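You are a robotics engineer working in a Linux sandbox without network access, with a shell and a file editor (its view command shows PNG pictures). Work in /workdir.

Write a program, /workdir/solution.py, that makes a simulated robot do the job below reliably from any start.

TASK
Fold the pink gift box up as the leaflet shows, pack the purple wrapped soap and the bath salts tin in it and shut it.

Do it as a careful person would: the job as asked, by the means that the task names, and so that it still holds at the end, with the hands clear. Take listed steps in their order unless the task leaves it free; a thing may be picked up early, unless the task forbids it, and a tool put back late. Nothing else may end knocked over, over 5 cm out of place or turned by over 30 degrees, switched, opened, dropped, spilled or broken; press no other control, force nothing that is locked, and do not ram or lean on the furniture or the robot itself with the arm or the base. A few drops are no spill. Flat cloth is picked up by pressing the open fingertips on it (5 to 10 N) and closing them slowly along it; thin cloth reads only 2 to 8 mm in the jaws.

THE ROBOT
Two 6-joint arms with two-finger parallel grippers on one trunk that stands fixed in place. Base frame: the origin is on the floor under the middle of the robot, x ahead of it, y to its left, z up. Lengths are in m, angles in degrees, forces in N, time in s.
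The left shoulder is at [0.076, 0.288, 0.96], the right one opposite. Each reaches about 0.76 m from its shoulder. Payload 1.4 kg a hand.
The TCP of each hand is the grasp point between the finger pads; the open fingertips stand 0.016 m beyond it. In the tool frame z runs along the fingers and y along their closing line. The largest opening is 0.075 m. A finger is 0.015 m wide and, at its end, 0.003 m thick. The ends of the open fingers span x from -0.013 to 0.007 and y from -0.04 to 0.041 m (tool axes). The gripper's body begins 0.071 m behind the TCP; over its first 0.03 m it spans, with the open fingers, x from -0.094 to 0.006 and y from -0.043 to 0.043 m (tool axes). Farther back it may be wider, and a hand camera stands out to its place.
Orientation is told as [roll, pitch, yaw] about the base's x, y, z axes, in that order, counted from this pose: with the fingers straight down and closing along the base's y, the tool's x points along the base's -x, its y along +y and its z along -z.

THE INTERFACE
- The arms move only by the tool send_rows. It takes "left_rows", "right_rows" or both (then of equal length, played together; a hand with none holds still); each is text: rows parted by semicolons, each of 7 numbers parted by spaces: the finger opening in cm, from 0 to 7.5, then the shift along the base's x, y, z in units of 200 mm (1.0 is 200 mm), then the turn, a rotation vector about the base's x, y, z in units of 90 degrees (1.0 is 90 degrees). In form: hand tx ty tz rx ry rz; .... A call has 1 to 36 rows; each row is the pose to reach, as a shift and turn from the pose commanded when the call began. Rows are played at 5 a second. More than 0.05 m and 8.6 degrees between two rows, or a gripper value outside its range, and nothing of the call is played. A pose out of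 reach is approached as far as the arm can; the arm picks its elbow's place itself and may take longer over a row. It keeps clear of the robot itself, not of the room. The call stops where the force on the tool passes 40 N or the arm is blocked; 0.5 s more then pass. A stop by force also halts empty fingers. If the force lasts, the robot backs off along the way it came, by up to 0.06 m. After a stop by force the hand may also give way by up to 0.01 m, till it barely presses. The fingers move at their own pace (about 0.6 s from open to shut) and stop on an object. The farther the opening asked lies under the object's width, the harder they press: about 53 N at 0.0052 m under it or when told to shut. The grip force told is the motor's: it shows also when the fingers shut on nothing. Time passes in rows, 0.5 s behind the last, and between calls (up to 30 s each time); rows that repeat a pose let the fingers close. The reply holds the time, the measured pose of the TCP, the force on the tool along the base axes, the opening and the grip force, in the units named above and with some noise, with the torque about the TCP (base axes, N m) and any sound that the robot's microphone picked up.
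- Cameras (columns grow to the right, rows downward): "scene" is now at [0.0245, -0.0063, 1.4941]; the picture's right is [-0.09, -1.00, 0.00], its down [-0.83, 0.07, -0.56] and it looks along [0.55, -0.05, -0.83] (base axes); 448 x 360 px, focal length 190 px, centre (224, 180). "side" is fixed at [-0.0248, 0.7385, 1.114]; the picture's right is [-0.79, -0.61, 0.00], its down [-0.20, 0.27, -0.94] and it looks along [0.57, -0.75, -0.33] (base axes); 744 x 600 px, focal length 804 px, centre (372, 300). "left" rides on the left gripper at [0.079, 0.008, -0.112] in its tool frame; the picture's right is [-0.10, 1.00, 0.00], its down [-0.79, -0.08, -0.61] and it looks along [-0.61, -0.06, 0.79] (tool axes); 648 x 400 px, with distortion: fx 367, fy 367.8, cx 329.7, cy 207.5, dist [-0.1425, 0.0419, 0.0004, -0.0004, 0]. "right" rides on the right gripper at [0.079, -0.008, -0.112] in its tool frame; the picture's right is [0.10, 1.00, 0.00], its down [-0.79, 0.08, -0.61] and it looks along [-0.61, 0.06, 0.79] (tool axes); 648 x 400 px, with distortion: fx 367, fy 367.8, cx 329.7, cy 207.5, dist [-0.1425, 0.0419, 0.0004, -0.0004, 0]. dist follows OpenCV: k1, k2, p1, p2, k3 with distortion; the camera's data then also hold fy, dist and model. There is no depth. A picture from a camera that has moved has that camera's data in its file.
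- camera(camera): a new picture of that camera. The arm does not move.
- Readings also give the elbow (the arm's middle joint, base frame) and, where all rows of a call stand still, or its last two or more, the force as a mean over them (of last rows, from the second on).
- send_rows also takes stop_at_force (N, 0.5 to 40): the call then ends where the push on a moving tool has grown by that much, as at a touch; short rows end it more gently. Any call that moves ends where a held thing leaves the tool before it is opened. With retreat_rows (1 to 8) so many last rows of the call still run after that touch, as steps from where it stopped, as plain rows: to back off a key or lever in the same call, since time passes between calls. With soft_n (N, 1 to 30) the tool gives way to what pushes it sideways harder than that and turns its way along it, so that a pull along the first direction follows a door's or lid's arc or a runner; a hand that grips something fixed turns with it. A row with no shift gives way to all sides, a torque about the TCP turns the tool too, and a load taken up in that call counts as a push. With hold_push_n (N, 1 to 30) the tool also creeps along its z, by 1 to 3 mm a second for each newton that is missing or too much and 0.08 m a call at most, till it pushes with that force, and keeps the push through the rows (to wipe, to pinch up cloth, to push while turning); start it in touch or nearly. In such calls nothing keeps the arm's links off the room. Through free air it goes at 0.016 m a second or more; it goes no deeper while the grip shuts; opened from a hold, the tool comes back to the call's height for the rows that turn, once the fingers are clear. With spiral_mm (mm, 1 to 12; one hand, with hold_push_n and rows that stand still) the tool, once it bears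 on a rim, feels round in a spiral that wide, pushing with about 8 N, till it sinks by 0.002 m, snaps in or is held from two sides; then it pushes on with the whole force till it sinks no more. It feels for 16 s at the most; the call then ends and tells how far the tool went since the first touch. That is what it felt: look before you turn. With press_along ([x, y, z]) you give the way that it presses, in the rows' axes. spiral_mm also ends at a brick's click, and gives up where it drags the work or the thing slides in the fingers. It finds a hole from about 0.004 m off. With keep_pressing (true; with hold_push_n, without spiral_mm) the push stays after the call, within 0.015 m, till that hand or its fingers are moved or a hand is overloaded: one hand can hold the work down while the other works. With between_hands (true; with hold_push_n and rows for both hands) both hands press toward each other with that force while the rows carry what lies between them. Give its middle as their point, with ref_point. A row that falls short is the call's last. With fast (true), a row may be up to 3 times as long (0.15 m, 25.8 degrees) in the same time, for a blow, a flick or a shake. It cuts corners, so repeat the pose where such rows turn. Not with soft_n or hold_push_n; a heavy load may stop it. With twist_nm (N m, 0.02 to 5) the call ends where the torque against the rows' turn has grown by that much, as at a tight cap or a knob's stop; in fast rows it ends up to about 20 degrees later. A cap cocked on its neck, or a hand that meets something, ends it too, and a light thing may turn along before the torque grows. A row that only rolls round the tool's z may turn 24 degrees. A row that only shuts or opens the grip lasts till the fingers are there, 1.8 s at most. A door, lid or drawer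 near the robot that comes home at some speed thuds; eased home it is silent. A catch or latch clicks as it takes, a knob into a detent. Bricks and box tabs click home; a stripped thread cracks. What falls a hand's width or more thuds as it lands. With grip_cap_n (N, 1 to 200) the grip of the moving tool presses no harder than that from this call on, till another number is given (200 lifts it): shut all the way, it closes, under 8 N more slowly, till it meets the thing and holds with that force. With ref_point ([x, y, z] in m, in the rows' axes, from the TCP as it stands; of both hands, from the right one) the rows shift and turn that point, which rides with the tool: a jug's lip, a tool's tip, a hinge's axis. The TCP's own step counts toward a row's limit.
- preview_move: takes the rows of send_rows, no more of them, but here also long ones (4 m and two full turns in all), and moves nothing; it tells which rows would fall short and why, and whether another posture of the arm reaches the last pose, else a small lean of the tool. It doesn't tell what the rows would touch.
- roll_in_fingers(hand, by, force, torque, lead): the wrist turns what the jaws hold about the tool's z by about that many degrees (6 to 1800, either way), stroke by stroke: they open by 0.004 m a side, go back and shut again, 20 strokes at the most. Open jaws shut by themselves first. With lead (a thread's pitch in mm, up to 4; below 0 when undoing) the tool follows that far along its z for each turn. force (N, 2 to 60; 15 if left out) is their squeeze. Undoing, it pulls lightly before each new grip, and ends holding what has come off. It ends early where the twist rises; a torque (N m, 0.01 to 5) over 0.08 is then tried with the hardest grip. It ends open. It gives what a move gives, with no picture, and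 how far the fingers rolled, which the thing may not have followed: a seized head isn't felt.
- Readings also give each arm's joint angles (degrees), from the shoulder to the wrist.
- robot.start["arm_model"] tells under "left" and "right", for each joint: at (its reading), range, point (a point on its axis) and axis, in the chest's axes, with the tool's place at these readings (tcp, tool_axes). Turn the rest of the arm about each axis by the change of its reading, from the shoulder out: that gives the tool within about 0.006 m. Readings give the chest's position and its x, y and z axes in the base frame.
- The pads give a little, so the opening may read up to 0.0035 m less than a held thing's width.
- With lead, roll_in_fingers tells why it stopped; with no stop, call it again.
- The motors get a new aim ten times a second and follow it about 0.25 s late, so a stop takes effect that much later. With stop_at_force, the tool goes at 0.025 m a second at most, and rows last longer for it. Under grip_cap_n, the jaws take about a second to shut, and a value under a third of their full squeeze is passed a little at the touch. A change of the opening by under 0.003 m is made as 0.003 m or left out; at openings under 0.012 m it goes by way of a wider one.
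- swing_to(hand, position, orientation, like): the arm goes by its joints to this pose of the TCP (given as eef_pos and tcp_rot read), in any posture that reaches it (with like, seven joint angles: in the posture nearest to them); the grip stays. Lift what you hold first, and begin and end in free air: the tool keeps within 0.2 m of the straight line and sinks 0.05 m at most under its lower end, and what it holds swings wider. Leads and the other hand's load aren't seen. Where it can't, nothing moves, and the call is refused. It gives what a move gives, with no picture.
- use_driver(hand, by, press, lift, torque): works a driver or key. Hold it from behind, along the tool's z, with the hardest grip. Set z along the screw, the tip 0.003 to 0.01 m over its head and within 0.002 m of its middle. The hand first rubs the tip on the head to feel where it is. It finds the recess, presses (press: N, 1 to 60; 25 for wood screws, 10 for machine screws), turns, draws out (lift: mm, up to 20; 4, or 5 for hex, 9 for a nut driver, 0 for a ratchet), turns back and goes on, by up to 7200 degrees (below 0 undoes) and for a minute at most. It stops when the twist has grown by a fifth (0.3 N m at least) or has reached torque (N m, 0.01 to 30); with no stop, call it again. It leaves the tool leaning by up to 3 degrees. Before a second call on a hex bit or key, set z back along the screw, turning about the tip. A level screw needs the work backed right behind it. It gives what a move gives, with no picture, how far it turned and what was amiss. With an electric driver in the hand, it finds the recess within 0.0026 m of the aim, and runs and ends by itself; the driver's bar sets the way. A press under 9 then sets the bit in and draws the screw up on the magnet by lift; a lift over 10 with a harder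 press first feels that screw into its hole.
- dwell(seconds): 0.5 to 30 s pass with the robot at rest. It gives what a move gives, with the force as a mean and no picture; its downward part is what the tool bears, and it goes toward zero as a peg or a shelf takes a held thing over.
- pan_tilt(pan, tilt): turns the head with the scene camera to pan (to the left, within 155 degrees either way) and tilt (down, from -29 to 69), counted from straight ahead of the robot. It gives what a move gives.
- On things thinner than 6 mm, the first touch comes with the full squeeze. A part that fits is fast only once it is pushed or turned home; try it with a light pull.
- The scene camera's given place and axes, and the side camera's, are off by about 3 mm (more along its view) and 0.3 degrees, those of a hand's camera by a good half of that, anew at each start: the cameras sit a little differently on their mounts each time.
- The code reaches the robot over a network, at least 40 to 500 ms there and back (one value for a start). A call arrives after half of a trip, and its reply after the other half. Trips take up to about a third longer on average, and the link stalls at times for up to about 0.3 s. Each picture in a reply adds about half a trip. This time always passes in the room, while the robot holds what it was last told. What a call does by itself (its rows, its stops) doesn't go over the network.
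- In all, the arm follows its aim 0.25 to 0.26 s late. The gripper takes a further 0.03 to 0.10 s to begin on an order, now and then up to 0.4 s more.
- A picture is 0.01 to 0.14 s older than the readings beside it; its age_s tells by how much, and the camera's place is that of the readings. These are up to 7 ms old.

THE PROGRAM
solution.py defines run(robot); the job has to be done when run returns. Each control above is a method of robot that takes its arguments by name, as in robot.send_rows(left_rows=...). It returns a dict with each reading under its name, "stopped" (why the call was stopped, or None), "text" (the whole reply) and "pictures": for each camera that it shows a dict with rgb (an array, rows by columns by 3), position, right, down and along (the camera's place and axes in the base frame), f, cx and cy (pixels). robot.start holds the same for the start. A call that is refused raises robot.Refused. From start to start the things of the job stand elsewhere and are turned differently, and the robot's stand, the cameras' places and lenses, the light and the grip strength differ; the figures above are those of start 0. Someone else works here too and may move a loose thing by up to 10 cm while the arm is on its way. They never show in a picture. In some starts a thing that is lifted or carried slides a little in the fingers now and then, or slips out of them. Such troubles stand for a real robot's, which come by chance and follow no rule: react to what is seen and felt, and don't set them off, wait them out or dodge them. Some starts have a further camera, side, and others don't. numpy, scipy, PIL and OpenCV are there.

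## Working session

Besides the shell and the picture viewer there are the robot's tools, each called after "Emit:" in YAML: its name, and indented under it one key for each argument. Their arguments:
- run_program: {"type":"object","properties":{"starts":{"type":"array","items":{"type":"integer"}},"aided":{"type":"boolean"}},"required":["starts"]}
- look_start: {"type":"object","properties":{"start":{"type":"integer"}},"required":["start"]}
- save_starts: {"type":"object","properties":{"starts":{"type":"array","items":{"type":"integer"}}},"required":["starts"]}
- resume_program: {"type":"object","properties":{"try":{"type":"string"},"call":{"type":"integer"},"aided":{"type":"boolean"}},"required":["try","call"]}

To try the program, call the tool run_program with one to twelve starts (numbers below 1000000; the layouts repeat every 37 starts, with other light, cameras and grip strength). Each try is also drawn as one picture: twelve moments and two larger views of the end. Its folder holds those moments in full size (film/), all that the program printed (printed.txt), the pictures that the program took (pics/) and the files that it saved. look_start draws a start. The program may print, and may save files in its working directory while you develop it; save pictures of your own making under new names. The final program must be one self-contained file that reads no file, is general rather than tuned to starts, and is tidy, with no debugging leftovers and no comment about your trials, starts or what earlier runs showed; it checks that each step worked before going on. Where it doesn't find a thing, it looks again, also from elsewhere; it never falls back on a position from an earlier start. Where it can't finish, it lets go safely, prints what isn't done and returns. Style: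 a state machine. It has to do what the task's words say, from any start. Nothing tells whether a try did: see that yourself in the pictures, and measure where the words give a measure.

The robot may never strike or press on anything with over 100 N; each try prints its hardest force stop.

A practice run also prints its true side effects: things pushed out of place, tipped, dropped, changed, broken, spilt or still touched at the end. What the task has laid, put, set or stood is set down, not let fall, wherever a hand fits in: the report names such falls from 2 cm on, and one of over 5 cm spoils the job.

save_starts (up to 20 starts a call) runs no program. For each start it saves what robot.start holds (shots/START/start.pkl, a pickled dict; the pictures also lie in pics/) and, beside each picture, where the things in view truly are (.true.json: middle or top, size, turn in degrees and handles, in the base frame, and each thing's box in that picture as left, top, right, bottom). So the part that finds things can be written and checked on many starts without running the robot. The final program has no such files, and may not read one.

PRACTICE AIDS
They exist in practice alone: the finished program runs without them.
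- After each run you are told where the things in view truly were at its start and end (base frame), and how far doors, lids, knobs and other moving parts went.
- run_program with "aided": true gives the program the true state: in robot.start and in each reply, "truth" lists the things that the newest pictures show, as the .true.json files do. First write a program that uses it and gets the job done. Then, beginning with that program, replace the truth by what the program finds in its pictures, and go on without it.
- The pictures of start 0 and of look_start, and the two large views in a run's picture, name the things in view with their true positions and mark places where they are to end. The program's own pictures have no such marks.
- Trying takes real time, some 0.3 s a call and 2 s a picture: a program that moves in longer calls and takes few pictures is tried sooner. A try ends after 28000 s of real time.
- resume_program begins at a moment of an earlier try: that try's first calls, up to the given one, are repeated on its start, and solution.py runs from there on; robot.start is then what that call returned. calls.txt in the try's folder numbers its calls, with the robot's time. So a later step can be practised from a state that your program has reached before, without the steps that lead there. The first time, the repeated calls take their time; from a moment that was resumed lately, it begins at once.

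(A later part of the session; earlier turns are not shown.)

Emit:
resume_program:
  try: "067_start2"
  call: 28
  aided: true

```text
start 2: the program ran to its end; ended at 857 s after 311 calls; force stops 2, the hardest at 40 N; side effects: none; picture: runs/078_start2/film.png
truly, at the start (base frame, m): pink gift box middle [0.426, 0.262, 0.721], turned -176.0 degrees; purple wrapped soap middle [0.491, -0.143, 0.734], turned -78.0 degrees; pink gift box inside top [0.426, 0.261, 0.723], turned -176.0 degrees; bath salts tin middle [0.406, -0.155, 0.734], turned -82.0 degrees; pink gift box right back ear middle [0.326, 0.159, 0.721], turned to 0.0 degrees (shut 90.0, open 0.0); pink gift box right side middle [0.319, 0.256, 0.721], turned to -0.0 degrees (shut 90.0, open 0.0); pink gift box right lid wing middle [0.342, 0.064, 0.721], turned to 0.0 degrees (shut 90.0, open 0.0); pink gift box back wall middle [0.432, 0.165, 0.721], turned to -0.0 degrees (shut 90.0, open 0.0); pink gift box right front ear middle [0.313, 0.353, 0.721], turned to -0.0 degrees (shut 90.0, open 0.0); pink gift box lid middle [0.438, 0.073, 0.721], turned to 0.0 degrees (shut 90.0, open 0.0); pink gift box front wall middle [0.42, 0.359, 0.721], turned to -0.0 degrees (shut 90.0, open 0.0); pink gift box wall top middle [0.418, 0.388, 0.721], turned to -0.0 degrees (shut 90.0, open 0.0); pink gift box lid flap middle [0.444, -0.014, 0.721], turned to 0.0 degrees (shut 90.0, open 0.0); pink gift box left back ear middle [0.539, 0.173, 0.721], turned to 0.0 degrees (shut 90.0, open 0.0); pink gift box inner wall middle [0.416, 0.417, 0.721], turned to -0.0 degrees (shut 90.0, open 0.0); pink gift box left side middle [0.533, 0.269, 0.721], turned to -0.0 degrees (shut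 90.0, open 0.0)
truly, at the end (base frame, m): pink gift box middle [0.377, 0.376, 0.722], turned 127.0 degrees; purple wrapped soap middle [0.491, -0.143, 0.734], turned -78.0 degrees; pink gift box inside top [0.376, 0.375, 0.723], turned 127.0 degrees; bath salts tin middle [0.406, -0.155, 0.734], turned -82.0 degrees; pink gift box right side middle [0.326, 0.445, 0.747], turned to 79.9 degrees (shut 90.0, open 0.0); pink gift box right back ear middle [0.248, 0.388, 0.747], turned to -0.6 degrees (shut 90.0, open 0.0); pink gift box back wall middle [0.299, 0.318, 0.722], turned to 0.0 degrees (shut 90.0, open 0.0); pink gift box left side middle [0.429, 0.308, 0.747], turned to 80.8 degrees (shut 90.0, open 0.0); pink gift box left back ear middle [0.351, 0.25, 0.747], turned to -1.1 degrees (shut 90.0, open 0.0); pink gift box right front ear middle [0.404, 0.504, 0.747], turned to -0.6 degrees (shut 90.0, open 0.0); pink gift box front wall middle [0.455, 0.435, 0.722], turned to 0.1 degrees (shut 90.0, open 0.0); pink gift box left front ear middle [0.507, 0.366, 0.747], turned to -1.1 degrees (shut 90.0, open 0.0); pink gift box wall top middle [0.478, 0.452, 0.722], turned to -0.1 degrees (shut 90.0, open 0.0); pink gift box lid middle [0.226, 0.263, 0.722], turned to -0.1 degrees (shut 90.0, open 0.0); pink gift box inner wall middle [0.501, 0.469, 0.722], turned to -0.1 degrees (shut 90.0, open 0.0); pink gift box right lid wing middle [0.166, 0.338, 0.722], turned to 0.0 degrees (shut 90.0, open 0.0)
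truly, parts that move: pink gift box right back ear turns from 90 (shut) to 0 (open) degrees: 0 at the start, -5.4 to 0.1 on the way, -0.6 at the end; pink gift box right side turns from 90 (shut) to 0 (open) degrees: -0 at the start, -0 to 137.2 on the way, 79.9 at the end; pink gift box right lid wing turns from 90 (shut) to 0 (open) degrees: 0 at the start, 0 to 0 on the way, 0 at the end; pink gift box back wall turns from 90 (shut) to 0 (open) degrees: -0 at the start, -0.6 to 0.1 on the way, 0 at the end; pink gift box right front ear turns from 90 (shut) to 0 (open) degrees: -0 at the start, -5.4 to -0 on the way, -0.6 at the end; pink gift box lid turns from 90 (shut) to 0 (open) degrees: 0 at the start, -0.2 to 0 on the way, -0.1 at the end; pink gift box front wall turns from 90 (shut) to 0 (open) degrees: -0 at the start, -0 to 0.5 on the way, 0.1 at the end; pink gift box wall top turns from 90 (shut) to 0 (open) degrees: -0 at the start, -0.1 to -0 on the way, -0.1 at the end
Setback: the right side has not been seized
Setback: the right side has not been seized
Setback: stopped in row 4 (left hand): the force on the tool passed its limit at 40 N (the readings are from after the stop)
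Setback: stopped in row 6 (left hand): the force on the tool passed its limit at 40 N (the readings are from after the stop)
```

```bash
cd /workdir; d=$(ls -d runs/* | tail -1); echo $d; grep -v -e register -e ' cal ' $d/out.txt | cut -c1-190 | head -150
```

```text
runs/078_start2
[28 t0 c0] == WORK fold the right side left flip=-1 tilt=0 y=0 most=35 cost=0.28
[31 t80 c1]   glance n 66/96 share 0.69 score 5016 missed [] view [ 0.1 -1.1  0.6 -0.1  0.1 -0.2] box 0,1
[34 t84 c1]    down    a= -0.0 lean  -2.2 w 70.5 g 0.0 pin -10,-2,-1 out 61,-2,-4 card 1,2,0 F -2,0,14 cmd 37
[35 t86 c1]    near    a=  0.7 lean  -2.1 w 59.7 g 1.5 pin -7,-2,-2 out 53,-2,-4 card 3,2,0 F 7,-1,20 cmd 27
[36 t88 c1]    squeeze a=  0.2 lean  -2.5 w 59.2 g 17.5 pin -7,-2,-2 out 52,-2,-4 card 3,2,0 F 4,0,19 cmd 28
[37 t90 c1]    top 38  a=  2.9 lean  33.5 w 48.3 g 0.1 pin -3,-3,-2 out 37,-3,25 card 0,1,0 F 5,0,20 cmd 72
[41 t105 c1]   explain 1 n 121/168 share 0.72 score 6008 missed [] | 427,262,722 yaw -176.1 rs=10
[41 t105 c1] SEEN  427,262,721 yaw -176.1 rs=10
[41 t105 c1] TRUE  428,263,722 yaw -176.0 tilt 0 rs=3
[41 t105 c1] == WORK fold the right side left flip=-1 tilt=0 y=0 most=35 cost=0.28
[43 t109 c1]   glance n 78/117 share 0.67 score 4971 missed [] view [-0.1 -0.9  0.4 -0.2  0.3 -0.2] box 0,1
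[46 t114 c1]    down    a=  2.9 lean  -2.2 w 69.8 g 0.0 pin -9,-2,-2 out 60,-2,-4 card -1,0,1 F -2,-1,13 cmd 36
[47 t115 c1]    near    a=  3.6 lean  -1.9 w 58.5 g 3.8 pin -6,-3,-2 out 53,-3,-4 card 2,-1,0 F 6,-1,21 cmd 26
[48 t117 c1]    squeeze a=  3.6 lean  -2.1 w 56.8 g 7.8 pin -4,-2,-2 out 53,-2,-4 card 2,-1,0 F 2,0,20 cmd 27
[49 t119 c1]    top 48  a= 36.7 lean  33.7 w 47.5 g 6.0 pin -1,-3,-2 out 39,-3,25 card -1,0,0 F 5,-1,20 cmd 74
[53 t135 c1]   explain 1 n 133/172 share 0.77 score 4973 missed [] | 430,266,721 yaw -175.7 rs=12
[53 t135 c1] SEEN  430,266,721 yaw -175.7 rs=12
[53 t135 c1] TRUE  429,263,722 yaw -176.0 tilt 0 rs=14
[53 t135 c1] == WORK fold the right side left flip=-1 tilt=0 y=0 most=35 cost=0.28
[55 t140 c1]   glance n 81/114 share 0.71 score 4884 missed ['fw'] view [-0.2 -0.4  0.5 -0.   0.   0. ] box 0,0
[58 t145 c1]    down    a= 13.7 lean  -2.2 w 69.0 g 0.1 pin -10,-2,-2 out 59,-3,-4 card 1,3,0 F -2,1,14 cmd 37
[59 t146 c1]    near    a= 14.6 lean  -2.1 w 59.2 g 7.7 pin -8,-2,-2 out 51,-2,-4 card 3,3,0 F 6,-2,21 cmd 28
[60 t148 c1]    squeeze a= 15.1 lean  -2.0 w 56.5 g 13.4 pin -6,-2,-2 out 51,-2,-3 card 3,3,0 F 4,0,21 cmd 28
[61 t150 c1]    top 50  a= 52.7 lean  33.8 w 47.0 g 4.5 pin -1,-2,-2 out 38,-2,25 card 1,3,0 F 6,-1,19 cmd 74
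[65 t164 c2]   explain 1 n 117/173 share 0.68 score 5099 missed ['fw'] | 430,267,721 yaw -175.8 rs=30
[67 t172 c3]   explain 2 n 192/272 share 0.71 score 11142 missed ['fw'] | 429,265,722 yaw -176.0 rs=30
[69 t176 c5]   explain 3 n 275/388 share 0.71 score 17509 missed ['fw'] | 429,265,722 yaw -176.1 rs=30
[71 t182 c7]   explain 4 n 392/555 share 0.71 score 23480 missed ['fw'] | 429,265,722 yaw -176.0 rs=29
[71 t182 c7] SEEN  429,265,721 yaw -176.0 rs=29
[71 t182 c7] TRUE  429,263,722 yaw -176.0 tilt 0 rs=28
[71 t182 c7] == WORK fold the right side left flip=-1 tilt=0 y=0 most=35 cost=0.28
[73 t189 c7]   glance n 65/103 share 0.63 score 4526 missed ['fw'] view [-0.5 -0.5  0.2 -0.1  0.  -0.2] box 0,0
[76 t194 c7]    down    a= 27.6 lean  -2.3 w 64.0 g 0.0 pin -11,-3,-2 out 53,-2,-5 card 1,2,0 F -1,0,15 cmd 37
[77 t196 c7]    near    a= 32.4 lean  -2.2 w 52.5 g 3.0 pin -9,-3,-2 out 44,-3,-4 card 3,2,0 F 7,-1,22 cmd 28
[78 t197 c7]    squeeze a= 37.0 lean  -2.8 w 48.5 g 0.7 pin -7,-3,-2 out 41,-2,-4 card 3,2,0 F 3,-1,19 cmd 29
[81 t202 c7]    down    a= 28.1 lean  -2.3 w 63.3 g 0.1 pin -7,-3,-2 out 56,-3,-5 card 1,2,0 F 2,-1,18 cmd 34
[82 t204 c7]    near    a= 29.5 lean  -1.9 w 52.0 g 0.1 pin -6,-4,-2 out 46,-3,-4 card 3,2,0 F 7,-1,22 cmd 25
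[83 t205 c7]    squeeze a= 33.4 lean  -2.5 w 49.3 g 2.1 pin -6,-4,-2 out 44,-3,-4 card 3,1,0 F 4,-1,20 cmd 26
[86 t211 c7]    down    a= 28.2 lean  -2.3 w 64.0 g 0.0 pin -8,-3,-2 out 56,-3,-5 card 3,1,0 F 3,-1,17 cmd 33
[87 t212 c7]    near    a= 31.9 lean  -1.9 w 52.2 g 3.1 pin -6,-4,-2 out 46,-3,-4 card 5,0,0 F 7,-1,20 cmd 25
[88 t214 c7]    squeeze a= 36.8 lean  -2.3 w 48.5 g 1.9 pin -5,-3,-2 out 43,-3,-4 card 5,0,0 F 3,-1,19 cmd 24
[92 t220 c7]    down    a= 28.1 lean  -2.5 w 63.3 g 0.1 pin -9,-2,-2 out 55,-2,-5 card 3,1,0 F 1,0,15 cmd 31
[93 t222 c7]    near    a= 31.3 lean  -2.5 w 52.7 g 2.8 pin -7,-3,-2 out 46,-3,-4 card 5,0,0 F 7,1,20 cmd 25
[94 t223 c7]    squeeze a= 36.1 lean  -3.1 w 48.8 g 0.5 pin -6,-2,-2 out 43,-2,-4 card 4,1,0 F 4,-1,18 cmd 23
[95 t225 c7] PRINT Setback: the right side has not been seized
[99 t232 c8]   explain 1 n 116/173 share 0.67 score 6336 missed ['fw'] | 427,263,722 yaw -176.1 rs=30
[101 t235 c9]   explain 2 n 211/334 share 0.63 score 12076 missed ['fw', 'bw'] | 427,263,722 yaw -176.0 rs=30
[103 t239 c11]   explain 3 n 326/500 share 0.65 score 16082 missed ['fw', 'bw'] | 427,264,722 yaw -175.9 rs=30
[105 t245 c14]   explain 4 n 429/635 share 0.68 score 20843 missed ['fw', 'bw'] | 427,265,722 yaw -175.8 rs=30
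[105 t245 c14] SEEN  427,265,721 yaw -175.8 rs=30
[105 t245 c14] TRUE  427,264,722 yaw -176.0 tilt 0 rs=28
[105 t245 c14] == WORK fold the right side left flip=-1 tilt=0 y=0 most=35 cost=0.28
[108 t258 c14]   glance n 63/103 share 0.61 score 4522 missed ['fw'] view [-0.4 -0.9 -0.  -0.2  0.  -0.3] box 0,1
[111 t263 c14]    down    a= 28.1 lean  -2.1 w 63.8 g 0.1 pin -8,-1,-2 out 56,-1,-5 card 0,1,0 F 1,1,12 cmd 35
[112 t265 c14]    near    a= 29.7 lean  -1.9 w 52.2 g 2.0 pin -8,-2,-2 out 45,-2,-4 card 2,1,0 F 6,1,20 cmd 27
[113 t266 c14]    squeeze a= 33.5 lean  -2.4 w 48.5 g 2.2 pin -6,-2,-2 out 42,-2,-4 card 2,1,0 F 3,0,18 cmd 28
[117 t272 c14]    down    a= 28.1 lean  -2.2 w 63.0 g 0.0 pin -7,-2,-2 out 56,-2,-5 card 2,1,0 F 1,-2,18 cmd 35
[118 t274 c14]    near    a= 30.2 lean  -2.1 w 52.7 g 3.5 pin -7,-3,-2 out 46,-3,-4 card 3,1,0 F 6,0,19 cmd 25
[119 t275 c14]    squeeze a= 34.8 lean  -2.5 w 49.0 g 2.1 pin -6,-3,-2 out 43,-3,-4 card 3,1,0 F 3,-1,18 cmd 25
[122 t281 c14]    down    a= 28.1 lean  -2.3 w 63.5 g 0.0 pin -8,-4,-2 out 55,-3,-5 card 2,1,0 F 2,-1,16 cmd 33
[123 t282 c14]    near    a= 30.7 lean  -2.1 w 52.0 g 2.9 pin -7,-4,-2 out 45,-3,-4 card 4,0,0 F 8,0,20 cmd 24
[124 t284 c14]    squeeze a= 35.9 lean  -2.3 w 48.5 g 2.1 pin -6,-3,-2 out 43,-3,-4 card 4,0,0 F 4,-1,18 cmd 24
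[127 t289 c14]    down    a= 28.1 lean  -2.4 w 63.0 g 0.0 pin -9,-3,-2 out 54,-3,-5 card 2,0,0 F 2,-1,18 cmd 31
[128 t291 c14]    near    a= 31.6 lean  -2.5 w 52.5 g 2.2 pin -8,-4,-2 out 45,-3,-4 card 4,0,0 F 8,0,21 cmd 24
[129 t292 c14]    squeeze a= 36.9 lean  -3.1 w 48.5 g 0.7 pin -7,-3,-2 out 41,-3,-5 card 3,0,0 F 4,0,19 cmd 22
[130 t294 c14] PRINT Setback: the right side has not been seized
[133 t298 c15]   explain 1 n 73/115 share 0.63 score 3722 missed ['fw'] | 426,265,722 yaw -175.6 rs=29
[135 t304 c16]   explain 2 n 192/297 share 0.65 score 8293 missed ['fw'] | 426,265,722 yaw -175.7 rs=30
[137 t308 c17]   explain 3 n 327/497 share 0.66 score 13003 missed ['fw'] | 426,266,722 yaw -175.7 rs=30
[139 t312 c19]   explain 4 n 387/579 share 0.67 score 17228 missed ['fw'] | 426,266,722 yaw -175.8 rs=30
[139 t312 c19] SEEN  426,266,721 yaw -175.8 rs=30
[139 t312 c19] TRUE  426,265,722 yaw -176.0 tilt 0 rs=28
[139 t312 c19] == WORK fold the right side left flip=-1 tilt=0 y=0 most=35 cost=0.28
[142 t327 c19]   glance n 61/102 share 0.60 score 4576 missed ['fw'] view [-0.  -0.2 -0.  -0.1  0.2 -0.2] box 0,0
[145 t332 c19]    down    a= 28.1 lean  -2.0 w 64.0 g 0.1 pin -8,-3,-2 out 56,-4,-5 card 0,1,0 F 1,-1,14 cmd 34
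[146 t334 c19]    near    a= 29.6 lean  -1.8 w 52.0 g 0.7 pin -8,-4,-3 out 44,-4,-4 card 2,1,0 F 5,2,19 cmd 26
[147 t335 c19]    squeeze a= 32.5 lean  -2.3 w 49.8 g 3.1 pin -7,-4,-2 out 43,-4,-4 card 2,1,0 F 3,0,17 cmd 27
[148 t337 c19]    top 67  a= 79.2 lean  32.3 w 39.3 g 0.1 pin -7,-3,-2 out 26,-3,19 card 2,1,0 F 6,0,19 cmd 68
[152 t350 c19]   explain 1 n 108/151 share 0.72 score 4529 missed [] | 426,268,721 yaw -175.6 rs=45
[152 t350 c19] SEEN  426,268,721 yaw -175.6 rs=45
[152 t350 c19] TRUE  424,265,722 yaw -176.0 tilt 0 rs=44
[152 t350 c20] == WORK fold the right side left flip=-1 tilt=0 y=0 most=28 cost=0.05
[154 t353 c20]   glance n 70/109 share 0.64 score 4522 missed ['fw'] view [0.5 0.1 0.2 0.  0.1 0. ] box 0,0
[156 t358 c20]    down    a= 44.2 lean  -2.5 w 66.5 g 0.1 pin -30,-3,-2 out 36,-3,-4 card 1,3,0 F 3,-1,21 cmd 36
[157 t363 c20]    top 137 a=127.8 lean  28.2 w 22.7 g 0.5 pin -30,-4,-2 out -10,-4,8 card 1,3,0 F 6,0,21 cmd 75
[161 t387 c20]   explain 1 n 182/201 share 0.91 score 5033 missed [] | 426,263,721 yaw -175.6 rs=75 lfe=-3
[161 t387 c20] SEEN  426,263,721 yaw -175.6 rs=75
[161 t387 c20] TRUE  424,265,722 yaw -176.0 tilt 0 rs=76
[161 t387 c20] == WORK fold the right side left flip=-1 tilt=0 y=0 most=28 cost=0.06
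[163 t390 c20]   glance n 77/92 share 0.84 score 4186 missed [] view [-0.4 -1.3 -0.1 -0.3 -0.2 -0.2] box 0,1
[165 t395 c20]    down    a= 76.2 lean  -2.7 w 64.0 g 0.1 pin -53,-3,-3 out 11,-2,-6 card 3,-1,0 F 3,0,21 cmd 42
[166 t399 c20]    top 137 a=136.8 lean  27.5 w 38.2 g 1.9 pin -54,-2,-3 out -21,-2,15 card 3,-1,0 F 6,1,21 cmd 74
[170 t424 c20]   explain 1 n 203/251 share 0.81 score 4920 missed [] | 425,266,721 yaw -175.2 rs=81
[170 t424 c20] SEEN  425,266,721 yaw -175.2 rs=81
[170 t424 c20] TRUE  424,265,722 yaw -176.0 tilt 0 rs=82
[170 t424 c22] == CARRY for fold the left side left side=right side flip=-1 tilt=0.00 y=0.00 cost=0.00 -> 395,346,721 yaw 124.8 rs
[172 t430 c22]   glance n 91/109 share 0.83 score 3284 missed [] view [ 0.1 -0.4 -0.3 -0.  -0.   0.1] box 0,0
[180 t447 c22]   explain 1 n 166/207 share 0.80 score 5962 missed ['fw'] | 396,345,722 yaw 124.4 rs=81
[182 t451 c23]   explain 2 n 283/356 share 0.79 score 12624 missed ['fw'] | 396,346,722 yaw 124.5 rs=82
[184 t455 c24]   explain 3 n 353/454 share 0.78 score 18353 missed ['fw'] | 396,346,722 yaw 124.6 rs=82
[186 t459 c26]   explain 4 n 462/578 share 0.80 score 22828 missed ['fw'] | 395,346,722 yaw 124.7 rs=82
[186 t459 c26] SEEN  395,346,721 yaw 124.7 rs=82
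[186 t459 c26] TRUE  395,345,722 yaw 124.0 tilt 0 rs=81
[186 t459 c26] == WORK fold the left side left flip=1 tilt=0 y=0 most=48 cost=0.18
[188 t466 c26]   glance n 48/84 share 0.57 score 4713 missed ['fw'] view [-0.4  0.2  0.1  0.1  0.2  0.1] box 0,0
[190 t470 c26]    down    a=  0.0 lean  -2.6 w 70.7 g 0.1 pin -13,0,-2 out 58,-1,-5 card 1,-1,1 F -1,4,16 cmd 40
[191 t471 c26]    near    a=  0.0 lean  -3.1 w 59.7 g 6.3 pin -11,0,-3 out 49,0,-6 card 3,-1,0 F 6,2,20 cmd 63
[192 t472 c26]    squeeze a=  0.1 lean  -3.2 w 57.8 g 10.5 pin -9,1,-2 out 49,1,-6 card 2,-1,0 F 2,-1,19 cmd 62
[193 t475 c26]    top 51  a=  0.0 lean  46.3 w 44.7 g 0.1 pin -4,0,-1 out 27,1,31 card -2,-1,0 F -1,1,21 cmd 80
[197 t488 c26]   explain 1 n 129/164 share 0.79 score 5946 missed [] | 394,347,722 yaw 124.8 rs=82 ls=-10
[197 t488 c26] SEEN  394,347,721 yaw 124.8 rs=82 ls=-10
[197 t488 c26] TRUE  394,347,722 yaw 124.0 tilt 0 rs=81
[197 t488 c27] == WORK fold the left side left flip=1 tilt=0 y=0 most=48 cost=0.18
[199 t493 c27]   glance n 55/86 share 0.64 score 4746 missed [] view [-0.5  0.5 -0.7  0.   0.2  0.1] box 0,0
[202 t497 c27]    down    a=  0.0 lean  -2.8 w 69.8 g 0.1 pin -13,-1,-3 out 57,0,-6 card -1,0,1 F -2,1,16 cmd 39
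[203 t498 c27]    near    a=  0.0 lean  -3.1 w 59.0 g 2.0 pin -11,1,-3 out 48,1,-6 card 2,0,0 F 5,0,20 cmd 65
[204 t500 c27]    squeeze a= -0.0 lean  -3.2 w 56.3 g 7.3 pin -9,1,-3 out 48,1,-6 card 2,0,0 F 1,-1,19 cmd 63
[205 t502 c27]    top 41  a=  0.2 lean  45.7 w 44.5 g 0.1 pin -5,1,-2 out 26,1,30 card -2,0,0 F -1,-1,21 cmd 79
[209 t516 c27]   explain 1 n 166/224 share 0.74 score 6205 missed [] | 395,349,721 yaw 125.1 rs=82 ls=16
[209 t516 c27] SEEN  395,349,721 yaw 125.1 rs=82 ls=16
[209 t516 c27] TRUE  394,348,722 yaw 124.0 tilt 0 rs=81
[209 t516 c27] == WORK fold the left side left flip=1 tilt=0 y=0 most=48 cost=0.18
[211 t522 c27]   glance n 63/102 share 0.62 score 4852 missed ['lfe'] view [ 0.1  0.   0.8 -0.1 -0.   0.3] box 0,0
[213 t526 c27]    down    a=  0.2 lean  -2.9 w 67.5 g 0.1 pin -13,0,-1 out 54,0,-4 card 1,-1,1 F 0,1,17 cmd 41
[214 t527 c27]    near    a=  0.2 lean  -3.1 w 58.3 g 9.2 pin -11,0,-2 out 47,0,-5 card 1,-1,0 F 6,2,21 cmd 67
[215 t528 c27]    squeeze a=  0.2 lean  -3.2 w 54.5 g 7.3 pin -8,1,-2 out 47,1,-5 card 0,-1,0 F 2,-1,21 cmd 66
[216 t530 c27]   stopped: stopped in row 4 (left hand): the force on the tool passed its limit at 40 N (the readings
[216 t530 c27] PRINT Setback: stopped in row 4 (left hand): the force on the tool passed its limit at 40 N (the readings are from after the stop)
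[221 t538 c27]   explain 1 n 62/143 share 0.43 score 4352 missed ['bw', 'rs', 'rfe'] | 397,349,722 yaw 123.6 rs=83 ls=-3
[223 t543 c28]   explain 2 n 220/293 share 0.75 score 10280 missed [] | 393,354,723 yaw 124.9 rs=80 rfe=-3
[223 t543 c28] SEEN  393,354,721 yaw 124.9 rs=80
[223 t543 c28] TRUE  390,354,722 yaw 125.0 tilt 0 rs=81
[223 t543 c28] == WORK fold the left side left flip=1 tilt=0 y=0 most=48 cost=0.17
[225 t549 c28]   glance n 61/91 share 0.67 score 4747 missed ['fw'] view [ 0.8 -1.2  0.5 -0.2 -0.1 -0.2] box 0,1
[227 t552 c28]    down    a=  0.0 lean  -2.6 w 70.5 g 0.0 pin -13,-1,-1 out 57,-1,-5 card -1,-2,1 F 0,2,16 cmd 40
[228 t554 c28]    near    a=  0.2 lean  -2.6 w 61.0 g 9.2 pin -11,-1,-3 out 50,-1,-5 card 1,-2,0 F 7,2,20 cmd 62
[229 t555 c28]    squeeze a= -0.0 lean  -2.8 w 57.0 g 5.8 pin -7,0,-2 out 50,0,-5 card 0,-1,0 F 1,-1,20 cmd 61
[230 t558 c28]    top 52  a=  0.1 lean  46.6 w 43.2 g 0.0 pin -4,0,-1 out 26,1,31 card -4,-2,0 F -1,0,21 cmd 79
[234 t571 c28]   explain 1 n 62/67 share 0.93 score 3887 missed [] | 391,355,722 yaw 125.3 rs=81 ls=4
[234 t571 c28] SEEN  391,355,721 yaw 125.3 rs=81 ls=4
[234 t571 c28] TRUE  388,357,722 yaw 125.0 tilt 0 rs=81
[234 t571 c28] == WORK fold the left side left flip=1 tilt=0 y=0 most=48 cost=0.16
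[236 t576 c28]   glance n 63/80 share 0.79 score 4666 missed [] view [ 1.  -1.8  0.9 -0.5 -0.3 -0.1] box -1,1
[238 t579 c28]    down    a=  0.1 lean  -2.5 w 70.7 g 0.1 pin -13,-1,0 out 58,-1,-3 card -2,-2,1 F -1,2,16 cmd 41
[239 t580 c28]    near    a= -0.0 lean  -2.4 w 59.7 g 5.1 pin -9,-1,-2 out 50,-1,-4 card 0,0,0 F 5,2,21 cmd 61
[240 t582 c28]    squeeze a= -0.0 lean  -2.4 w 57.5 g 9.6 pin -6,0,-2 out 51,0,-4 card 0,0,0 F 2,-1,20 cmd 60
[241 t584 c28]    top 55  a=  0.0 lean  46.6 w 45.0 g 0.2 pin -2,0,0 out 29,1,32 card -7,-1,1 F 0,0,21 cmd 80
[245 t599 c29]   explain 1 n 71/166 share 0.43 score 4604 missed ['fw', 'iw', 'rs', 'lfe'] | 391,351,721 yaw 124.5 rs=82 ls=-4
[247 t608 c29]   explain 2 n 237/315 share 0.75 score 10934 missed [] | 385,363,722 yaw 125.8 rs=80
[247 t608 c29] SEEN  385,363,721 yaw 125.8 rs=80
```

```bash
cd /workdir; d=runs/078_start2; grep -v -e register -e ' cal ' -e explain -e glance $d/out.txt | cut -c1-160 | tail -n +108
```

```text
[247 t608 c29] SEEN  385,363,721 yaw 125.8 rs=80
[247 t608 c29] TRUE  385,362,722 yaw 126.0 tilt 0 rs=80
[247 t608 c29] == WORK fold the left side left flip=1 tilt=0 y=0 most=48 cost=0.15
[251 t616 c29]    down    a=  0.0 lean  -3.1 w 70.7 g 0.0 pin -15,0,-1 out 56,0,-5 card 0,-1,1 F -3,-1,14 cmd 39
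[252 t618 c29]    near    a= -0.0 lean  -3.1 w 59.5 g 3.5 pin -11,1,-3 out 48,1,-6 card 2,-1,0 F 4,1,22 cmd 67
[253 t619 c29]    squeeze a=  0.0 lean  -3.2 w 56.3 g 4.1 pin -8,1,-2 out 49,1,-6 card 2,-1,0 F 3,0,22 cmd 65
[254 t622 c29]    top 51  a=  0.0 lean  46.0 w 43.5 g 0.0 pin -4,0,-1 out 26,1,30 card -1,-1,0 F -1,1,23 cmd 78
[260 t646 c30] SEEN  385,364,721 yaw 126.1 rs=80
[260 t646 c30] TRUE  385,363,722 yaw 126.0 tilt 0 rs=80
[260 t646 c30] == WORK fold the left side left flip=1 tilt=0 y=0 most=48 cost=0.15
[264 t655 c30]    down    a=  0.0 lean  -3.1 w 70.0 g 0.1 pin -14,0,-1 out 56,0,-5 card 1,-1,1 F -3,0,15 cmd 39
[265 t657 c30]    near    a=  0.0 lean  -3.0 w 59.7 g 3.9 pin -10,1,-3 out 49,1,-6 card 2,-1,0 F 3,1,23 cmd 68
[266 t658 c30]    squeeze a= -0.0 lean  -3.2 w 56.0 g 1.9 pin -7,1,-2 out 49,1,-6 card 1,0,0 F 0,-1,22 cmd 65
[269 t664 c30]    down    a= -0.0 lean  -2.7 w 70.5 g 0.1 pin -14,-1,-2 out 57,-1,-5 card 1,0,1 F -2,0,15 cmd 39
[270 t666 c31]    near    a= -0.0 lean  -2.9 w 61.0 g 7.7 pin -11,-1,-2 out 50,0,-5 card 4,-1,0 F 5,1,20 cmd 65
[271 t667 c31]    squeeze a= -0.0 lean  -3.1 w 56.8 g 4.8 pin -8,0,-2 out 49,0,-5 card 1,0,0 F 1,0,21 cmd 63
[272 t670 c31]    top 51  a=  0.0 lean  46.1 w 44.7 g 0.1 pin -4,0,-1 out 27,1,31 card -1,0,0 F -1,0,22 cmd 79
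[276 t684 c31] SEEN  386,365,721 yaw 125.5 rs=81 ls=13
[276 t684 c31] TRUE  385,365,722 yaw 126.0 tilt 0 rs=80
[276 t684 c31] == WORK fold the left side left flip=1 tilt=0 y=0 most=48 cost=0.14
[281 t694 c31]    down    a=  0.0 lean  -2.2 w 68.8 g 0.0 pin -12,2,-1 out 57,2,-4 card -1,-1,1 F -2,-1,14 cmd 38
[282 t695 c31]    near    a=  0.4 lean  -2.4 w 59.2 g 8.8 pin -10,2,-2 out 49,2,-4 card 1,0,0 F 6,2,20 cmd 59
[283 t696 c31]    squeeze a=  0.7 lean  -2.4 w 55.8 g 8.1 pin -7,3,-1 out 48,3,-4 card -1,-1,0 F 3,0,19 cmd 57
[284 t699 c31]    top 64  a=  0.0 lean  46.7 w 41.8 g 0.0 pin -3,3,0 out 25,3,30 card -4,0,0 F 0,0,22 cmd 80
[288 t713 c31] SEEN  385,366,721 yaw 125.8 rs=81 ls=2
[288 t713 c31] TRUE  383,368,722 yaw 126.0 tilt 0 rs=80
[288 t713 c31] == WORK fold the left side left flip=1 tilt=0 y=0 most=48 cost=0.14
[293 t721 c31]    down    a=  0.0 lean  -1.9 w 70.5 g 0.0 pin -11,1,-2 out 60,1,-4 card -2,-1,0 F -1,1,17 cmd 37
[294 t723 c31]    near    a=  0.6 lean  -2.1 w 60.7 g 7.5 pin -10,2,-2 out 50,3,-4 card 1,0,0 F 7,1,20 cmd 59
[295 t724 c31]    squeeze a=  0.4 lean  -2.2 w 56.8 g 6.1 pin -7,3,-1 out 49,3,-3 card 0,0,0 F 3,0,19 cmd 57
[296 t726 c31]   stopped: stopped in row 6 (left hand): the force on the tool passed its limit at 40 N (the readings
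[296 t726 c31] PRINT Setback: stopped in row 6 (left hand): the force on the tool passed its limit at 40 N (the readings are from after the stop)
[301 t734 c32] SEEN  378,376,721 yaw 127.0 rs=80
[301 t734 c32] TRUE  378,374,722 yaw 127.0 tilt 0 rs=80 ls=3
[301 t734 c32] == WORK fold the left side left flip=1 tilt=0 y=0 most=48 cost=0.12
[305 t743 c32]    down    a=  3.4 lean  -2.8 w 70.5 g 0.0 pin -12,-1,-2 out 58,-1,-5 card 1,-1,1 F -2,-1,15 cmd 38
[306 t745 c32]    near    a=  3.4 lean  -3.2 w 60.5 g 6.3 pin -12,-1,-3 out 49,-1,-6 card 4,-1,0 F 5,2,21 cmd 61
[307 t746 c32]    squeeze a=  3.5 lean  -3.2 w 56.8 g 6.7 pin -8,0,-2 out 48,1,-6 card 2,0,0 F 1,-1,20 cmd 60
[308 t748 c32]    top 52  a= 50.4 lean  46.5 w 45.7 g 13.1 pin -3,0,0 out 28,0,33 card -1,-1,0 F 0,-1,24 cmd 80
[319 t786 c37] SEEN  377,378,721 yaw 127.6 rs=80 ls=26
[319 t786 c37] TRUE  377,376,722 yaw 127.0 tilt 0 rs=80 ls=24
[319 t786 c37] == WORK fold the left side left flip=1 tilt=0 y=0 most=48 cost=0.12
[323 t798 c37]    down    a= 24.1 lean  -2.8 w 64.8 g 0.0 pin -13,0,-1 out 51,0,-4 card 1,-1,1 F -1,3,15 cmd 38
[324 t800 c37]    near    a= 24.7 lean  -3.3 w 55.0 g 7.0 pin -12,-1,-2 out 42,-1,-6 card 3,0,0 F 6,2,21 cmd 61
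[325 t801 c37]    squeeze a= 26.1 lean  -3.3 w 52.2 g 6.3 pin -9,2,-2 out 43,1,-5 card 2,-1,0 F 1,0,21 cmd 61
[326 t803 c37]    top 76  a= 85.0 lean  45.9 w 38.0 g 2.7 pin -4,1,-1 out 22,1,27 card 0,-1,0 F -1,0,22 cmd 79
[330 t818 c37] SEEN  376,380,721 yaw 127.2 rs=80 ls=44
[330 t818 c37] TRUE  376,377,722 yaw 127.0 tilt 0 rs=80 ls=48
[330 t818 c37] == WORK fold the left side left flip=1 tilt=0 y=0 most=28 cost=0.03
[334 t827 c37]    down    a= 49.0 lean  -2.9 w 67.5 g 3.2 pin -36,-1,-2 out 31,-1,-5 card 4,-2,0 F 3,1,22 cmd 59
[335 t832 c37]    top 137 a=135.5 lean  27.2 w 23.8 g 4.3 pin -35,-1,-1 out -14,-1,10 card 4,-2,0 F 4,-1,22 cmd 78
[339 t856 c37] SEEN  378,379,721 yaw 127.0 rs=80 ls=81
[339 t856 c37] TRUE  377,376,722 yaw 127.0 tilt 0 rs=80 ls=81
[339 t856 c37] STOP
[339 t856 c37] END 377,376,722 yaw 127.0 tilt 0 rs=80 ls=81 {'fold the right side': 8, 'fold the left side': 12} setbacks 4
```

```bash
cd /workdir; cat src/35_room.py; cat dev/lib.py | head -60; ls dev; ls shots | head -50 | tr '\n' ' '; ls shots/2 shots/2/pics
```

```text
# ---------------------------------------------------------------- finding the furniture, the box and the gifts

LEAFLET = SimpleNamespace(width=0.425, height=0.26, back=0.15)
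TRAY = np.array([0.19, 0.14])


def patch(xs, ys):
    return np.array([(x, y, 0.0) for x in xs for y in ys])


def template(*parts):
    """Points and weights from pairs of points and their weight in all."""
    return np.vstack([p for p, _ in parts]), np.concatenate([np.full(len(p), w / len(p)) for p, w in parts])


def woodiness(view):
    r, g, b = view.colours(1.0)
    return np.clip(((r + g) / 2 - b - 48) / 15, -1, 1) * view.clear


def find_table(views):
    """Frame of the table's near edge, where the dark floor ends."""
    along = np.linspace(-0.45, 0.45, 40)
    images = [np.clip((view.colours(1.0)[0] - 135) / 50, -1, 1) * view.clear for view in views]
    parts = template((patch((0.006, 0.02, 0.04), along), 1), (patch((-0.006, -0.02, -0.04), along), -1))
    return search(views, images, *parts, lying(0.3, 0, 0, TABLE), (0.2, 0), 12, turn_step=3)


def find_leaflet(views, table):
    """Frame of the leaflet's foot: paper beyond it, wood before and beside it."""
    half = LEAFLET.width / 2
    sheet = patch((0.03, 0.1, 0.25, 0.5), np.linspace(0.008 - half, half - 0.008, 14))
    beside = patch((0.03, 0.1, 0.25, 0.4), (-half - 0.01, -half - 0.025, half + 0.01, half + 0.025))
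    sheet, beside = (p[:, :1] * [LEAFLET.back, 0, LEAFLET.height] + p * EY for p in (sheet, beside))
    parts = template((sheet, -1), (beside, 0.4), (patch((-0.008, -0.022), np.linspace(-half, half, 16)), 0.6))
    return search(views, [woodiness(view) for view in views], *parts, table @ shift((0.4, 0, 0)), (0.14, 0.35), 24, 0.015)


def outline(size, beyond, count=8):
    x, y = np.asarray(size) / 2 + beyond
    return np.r_[patch((-x, x), np.linspace(-y, y, count)), patch(np.linspace(-x, x, count), (-y, y))]


def find_tray(views, near, reach):
    """Frame of the tray: a rectangle that hides the wood."""
    parts = template((outline(TRAY, -0.008), -0.7), (outline(TRAY, -0.03), -0.3), (outline(TRAY, 0.009), 1))
    return search(views, [woodiness(view) for view in views], *parts, near, reach, 90, 0.015, 10)


def leaflet_corners(leaflet):
    return apply(leaflet, [(t * LEAFLET.back, y * LEAFLET.width / 2, t * LEAFLET.height) for t in (0, 1) for y in (-1, 1)])


def find_box(view, box, table):
    """Fits the box, folded as it is, to the scene camera's view of the whole table."""
    starts = [relocate([view], box.at(lying(table[0, 3] + 0.15, 0.1, yaw)), (0.2, 0.42), 45, (0.02, 9)) for yaw in range(0, 360, 90)]
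    fits = [refine([view], start, 0.01, dict.fromkeys(PANELS, 0.1), (1e-5, 1e-3), (4, 3, 2)) for start in starts]
    return max(fits, key=lambda fit: fit.score)


def ring(radius, count=16):
    return np.array([(p.real, p.imag, 0) for p in radius * way(np.arange(count) * 360 / count)])


class Gift:
    """A thing to pack. tint tells its colour from all others, and marks is the pattern of that colour on its top."""

    def __init__(self, name, size, force, tint, marks):
        self.name, self.size, self.force, self.tint, self.marks = name, np.array(size), force, tint, marks
        self.round = size[0] == size[1]
        self.place = None

    def find(self, views, near, reach):
        """The frame of its top, if the views show it."""
        images = [np.clip(self.tint(*view.colours(1.2)), -1, 1) * view.clear for view in views]
        near = lying(*near[:2], 0, TABLE + 0.003 + self.size[2])
        place, score = search(views, images, *self.marks, near, reach, 0 if self.round else 90, 0.008, 10)
        return place if score > 0.45 else None

    def block(self):
        return Block(self.place, -self.size * [0.5, 0.5, 1], self.size * [0.5, 0.5, 0])


def gifts():
    soap = np.array([0.084, 0.052])
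    return [Gift('purple wrapped soap', (*soap, 0.02), 15, lambda r, g, b: (np.minimum(b - g, 2 * (b - r) + 15) - 22) / 10,
                 template((outline(soap, -0.003), 1), (outline(soap, 0.022), -0.3), (outline(soap, -0.017), -0.3))),
            Gift('bath salts tin', (0.056, 0.056, 0.021), 40, lambda r, g, b: (g - r - 13) / 8,
                 template((ring(0.023), 1), (ring(0.017), 0.3), (ring(0.031), -1)))]
import glob, pickle, json, sys, time, os
for _f in sorted(glob.glob('/workdir/src/[1-8]*.py')): exec(compile(open(_f).read(), _f, 'exec'))
np.set_printoptions(precision=3, suppress=True, linewidth=200)
def fm(v): return ','.join(str(int(round(x))) for x in v)
def overlay(view, box=None, z=1, pts=None, base=None):
    im = (view.rgb[..., ::-1] if base is None else base).copy(); im[view.clear == 0] = im[view.clear == 0] // 2 + [60, 30, 0]
    im = cv2.resize(im, None, fx=z, fy=z, interpolation=cv2.INTER_CUBIC)
    if box is not None:
        e = view.edges(box); off, drop = view.steps(e, 1.5); ok = drop.max(1, initial=0) > 11
        for u, o in zip(e.pixel, ok): cv2.circle(im, tuple(int(x * 8) for x in (u + 0.5) * z - 0.5), 9, (0, 170, 0) if o else (255, 0, 0), -1, cv2.LINE_AA, 3)
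    if pts is not None:
        for u in view.project(pts)[0]: cv2.circle(im, tuple(int(x * 8) for x in (u + 0.5) * z - 0.5), 9, (0, 0, 255), -1, cv2.LINE_AA, 3)
    return im
def sheet(ims, cols, width=1800, name='a'):
    w = width // cols; h = int(w * ims[0].shape[0] / ims[0].shape[1]); ims = [cv2.resize(i, (w, h), interpolation=cv2.INTER_AREA) for i in ims]
    while len(ims) % cols: ims.append(ims[0] * 0)
    cv2.imwrite(f'/workdir/view/{name}.png', np.vstack([np.hstack(ims[i:i + cols]) for i in range(0, len(ims), cols)]))
def short(n): return n.replace('pink gift box ', '').replace('lid wing', 'wing').replace('lid flap', 'flap')
def angles(A): return ' '.join(f"{''.join(w[0] for w in k.split()) if ' ' in k else k}={v:.0f}" for k, v in A.items() if abs(v) > 1.5)
armmodel.py
base.py
body.py
box.py
build.py
cal.pkl
dry.py
dry2.py
e1.py
e10.py
e11.py
e12.py
e13.py
e14.py
e15.py
e16.py
e17.py
e18.py
e19.py
e2.py
e20.py
e21.py
e22.py
e23.py
e24.py
e25.py
e26.py
e27.py
e28.py
e29.py
e3.py
e30.py
e31.py
e32.py
e33.py
e34.py
e35.py
e36.py
e37.py
e38.py
e39.py
e4.py
e40.py
e41.py
e42.py
e43.py
e44.py
e45.py
e46.py
e5.py
e6.py
e7.py
e8.py
e9.py
flatfit.py
layouts.pkl
lib.py
lib0.py
mk.sh
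ops.py
out.sh
plan.py
prim.py
rect.py
rob.py
sheet.py
t1.py
t10.py
t2.py
t3.py
t4.py
t5.py
t6.py
t7.py
t8.py
t9.py
top.py
trace.py
v1.py
v2.py
v3.py
v4.py
x1.py
x2.py
x3.py
x4.py
0 1 10 11 12 13 14 15 16 17 18 19 2 20 21 22 23 24 25 26 27 28 29 3 30 31 32 33 34 35 36 4 5 6 7 8 9 shots/2:
pics
start.pkl

shots/2/pics:
000_left.json
000_left.png
000_left.true.json
000_right.json
000_right.png
000_right.true.json
000_scene.json
000_scene.png
000_scene.true.json
000_side.json
000_side.png
000_side.true.json
```

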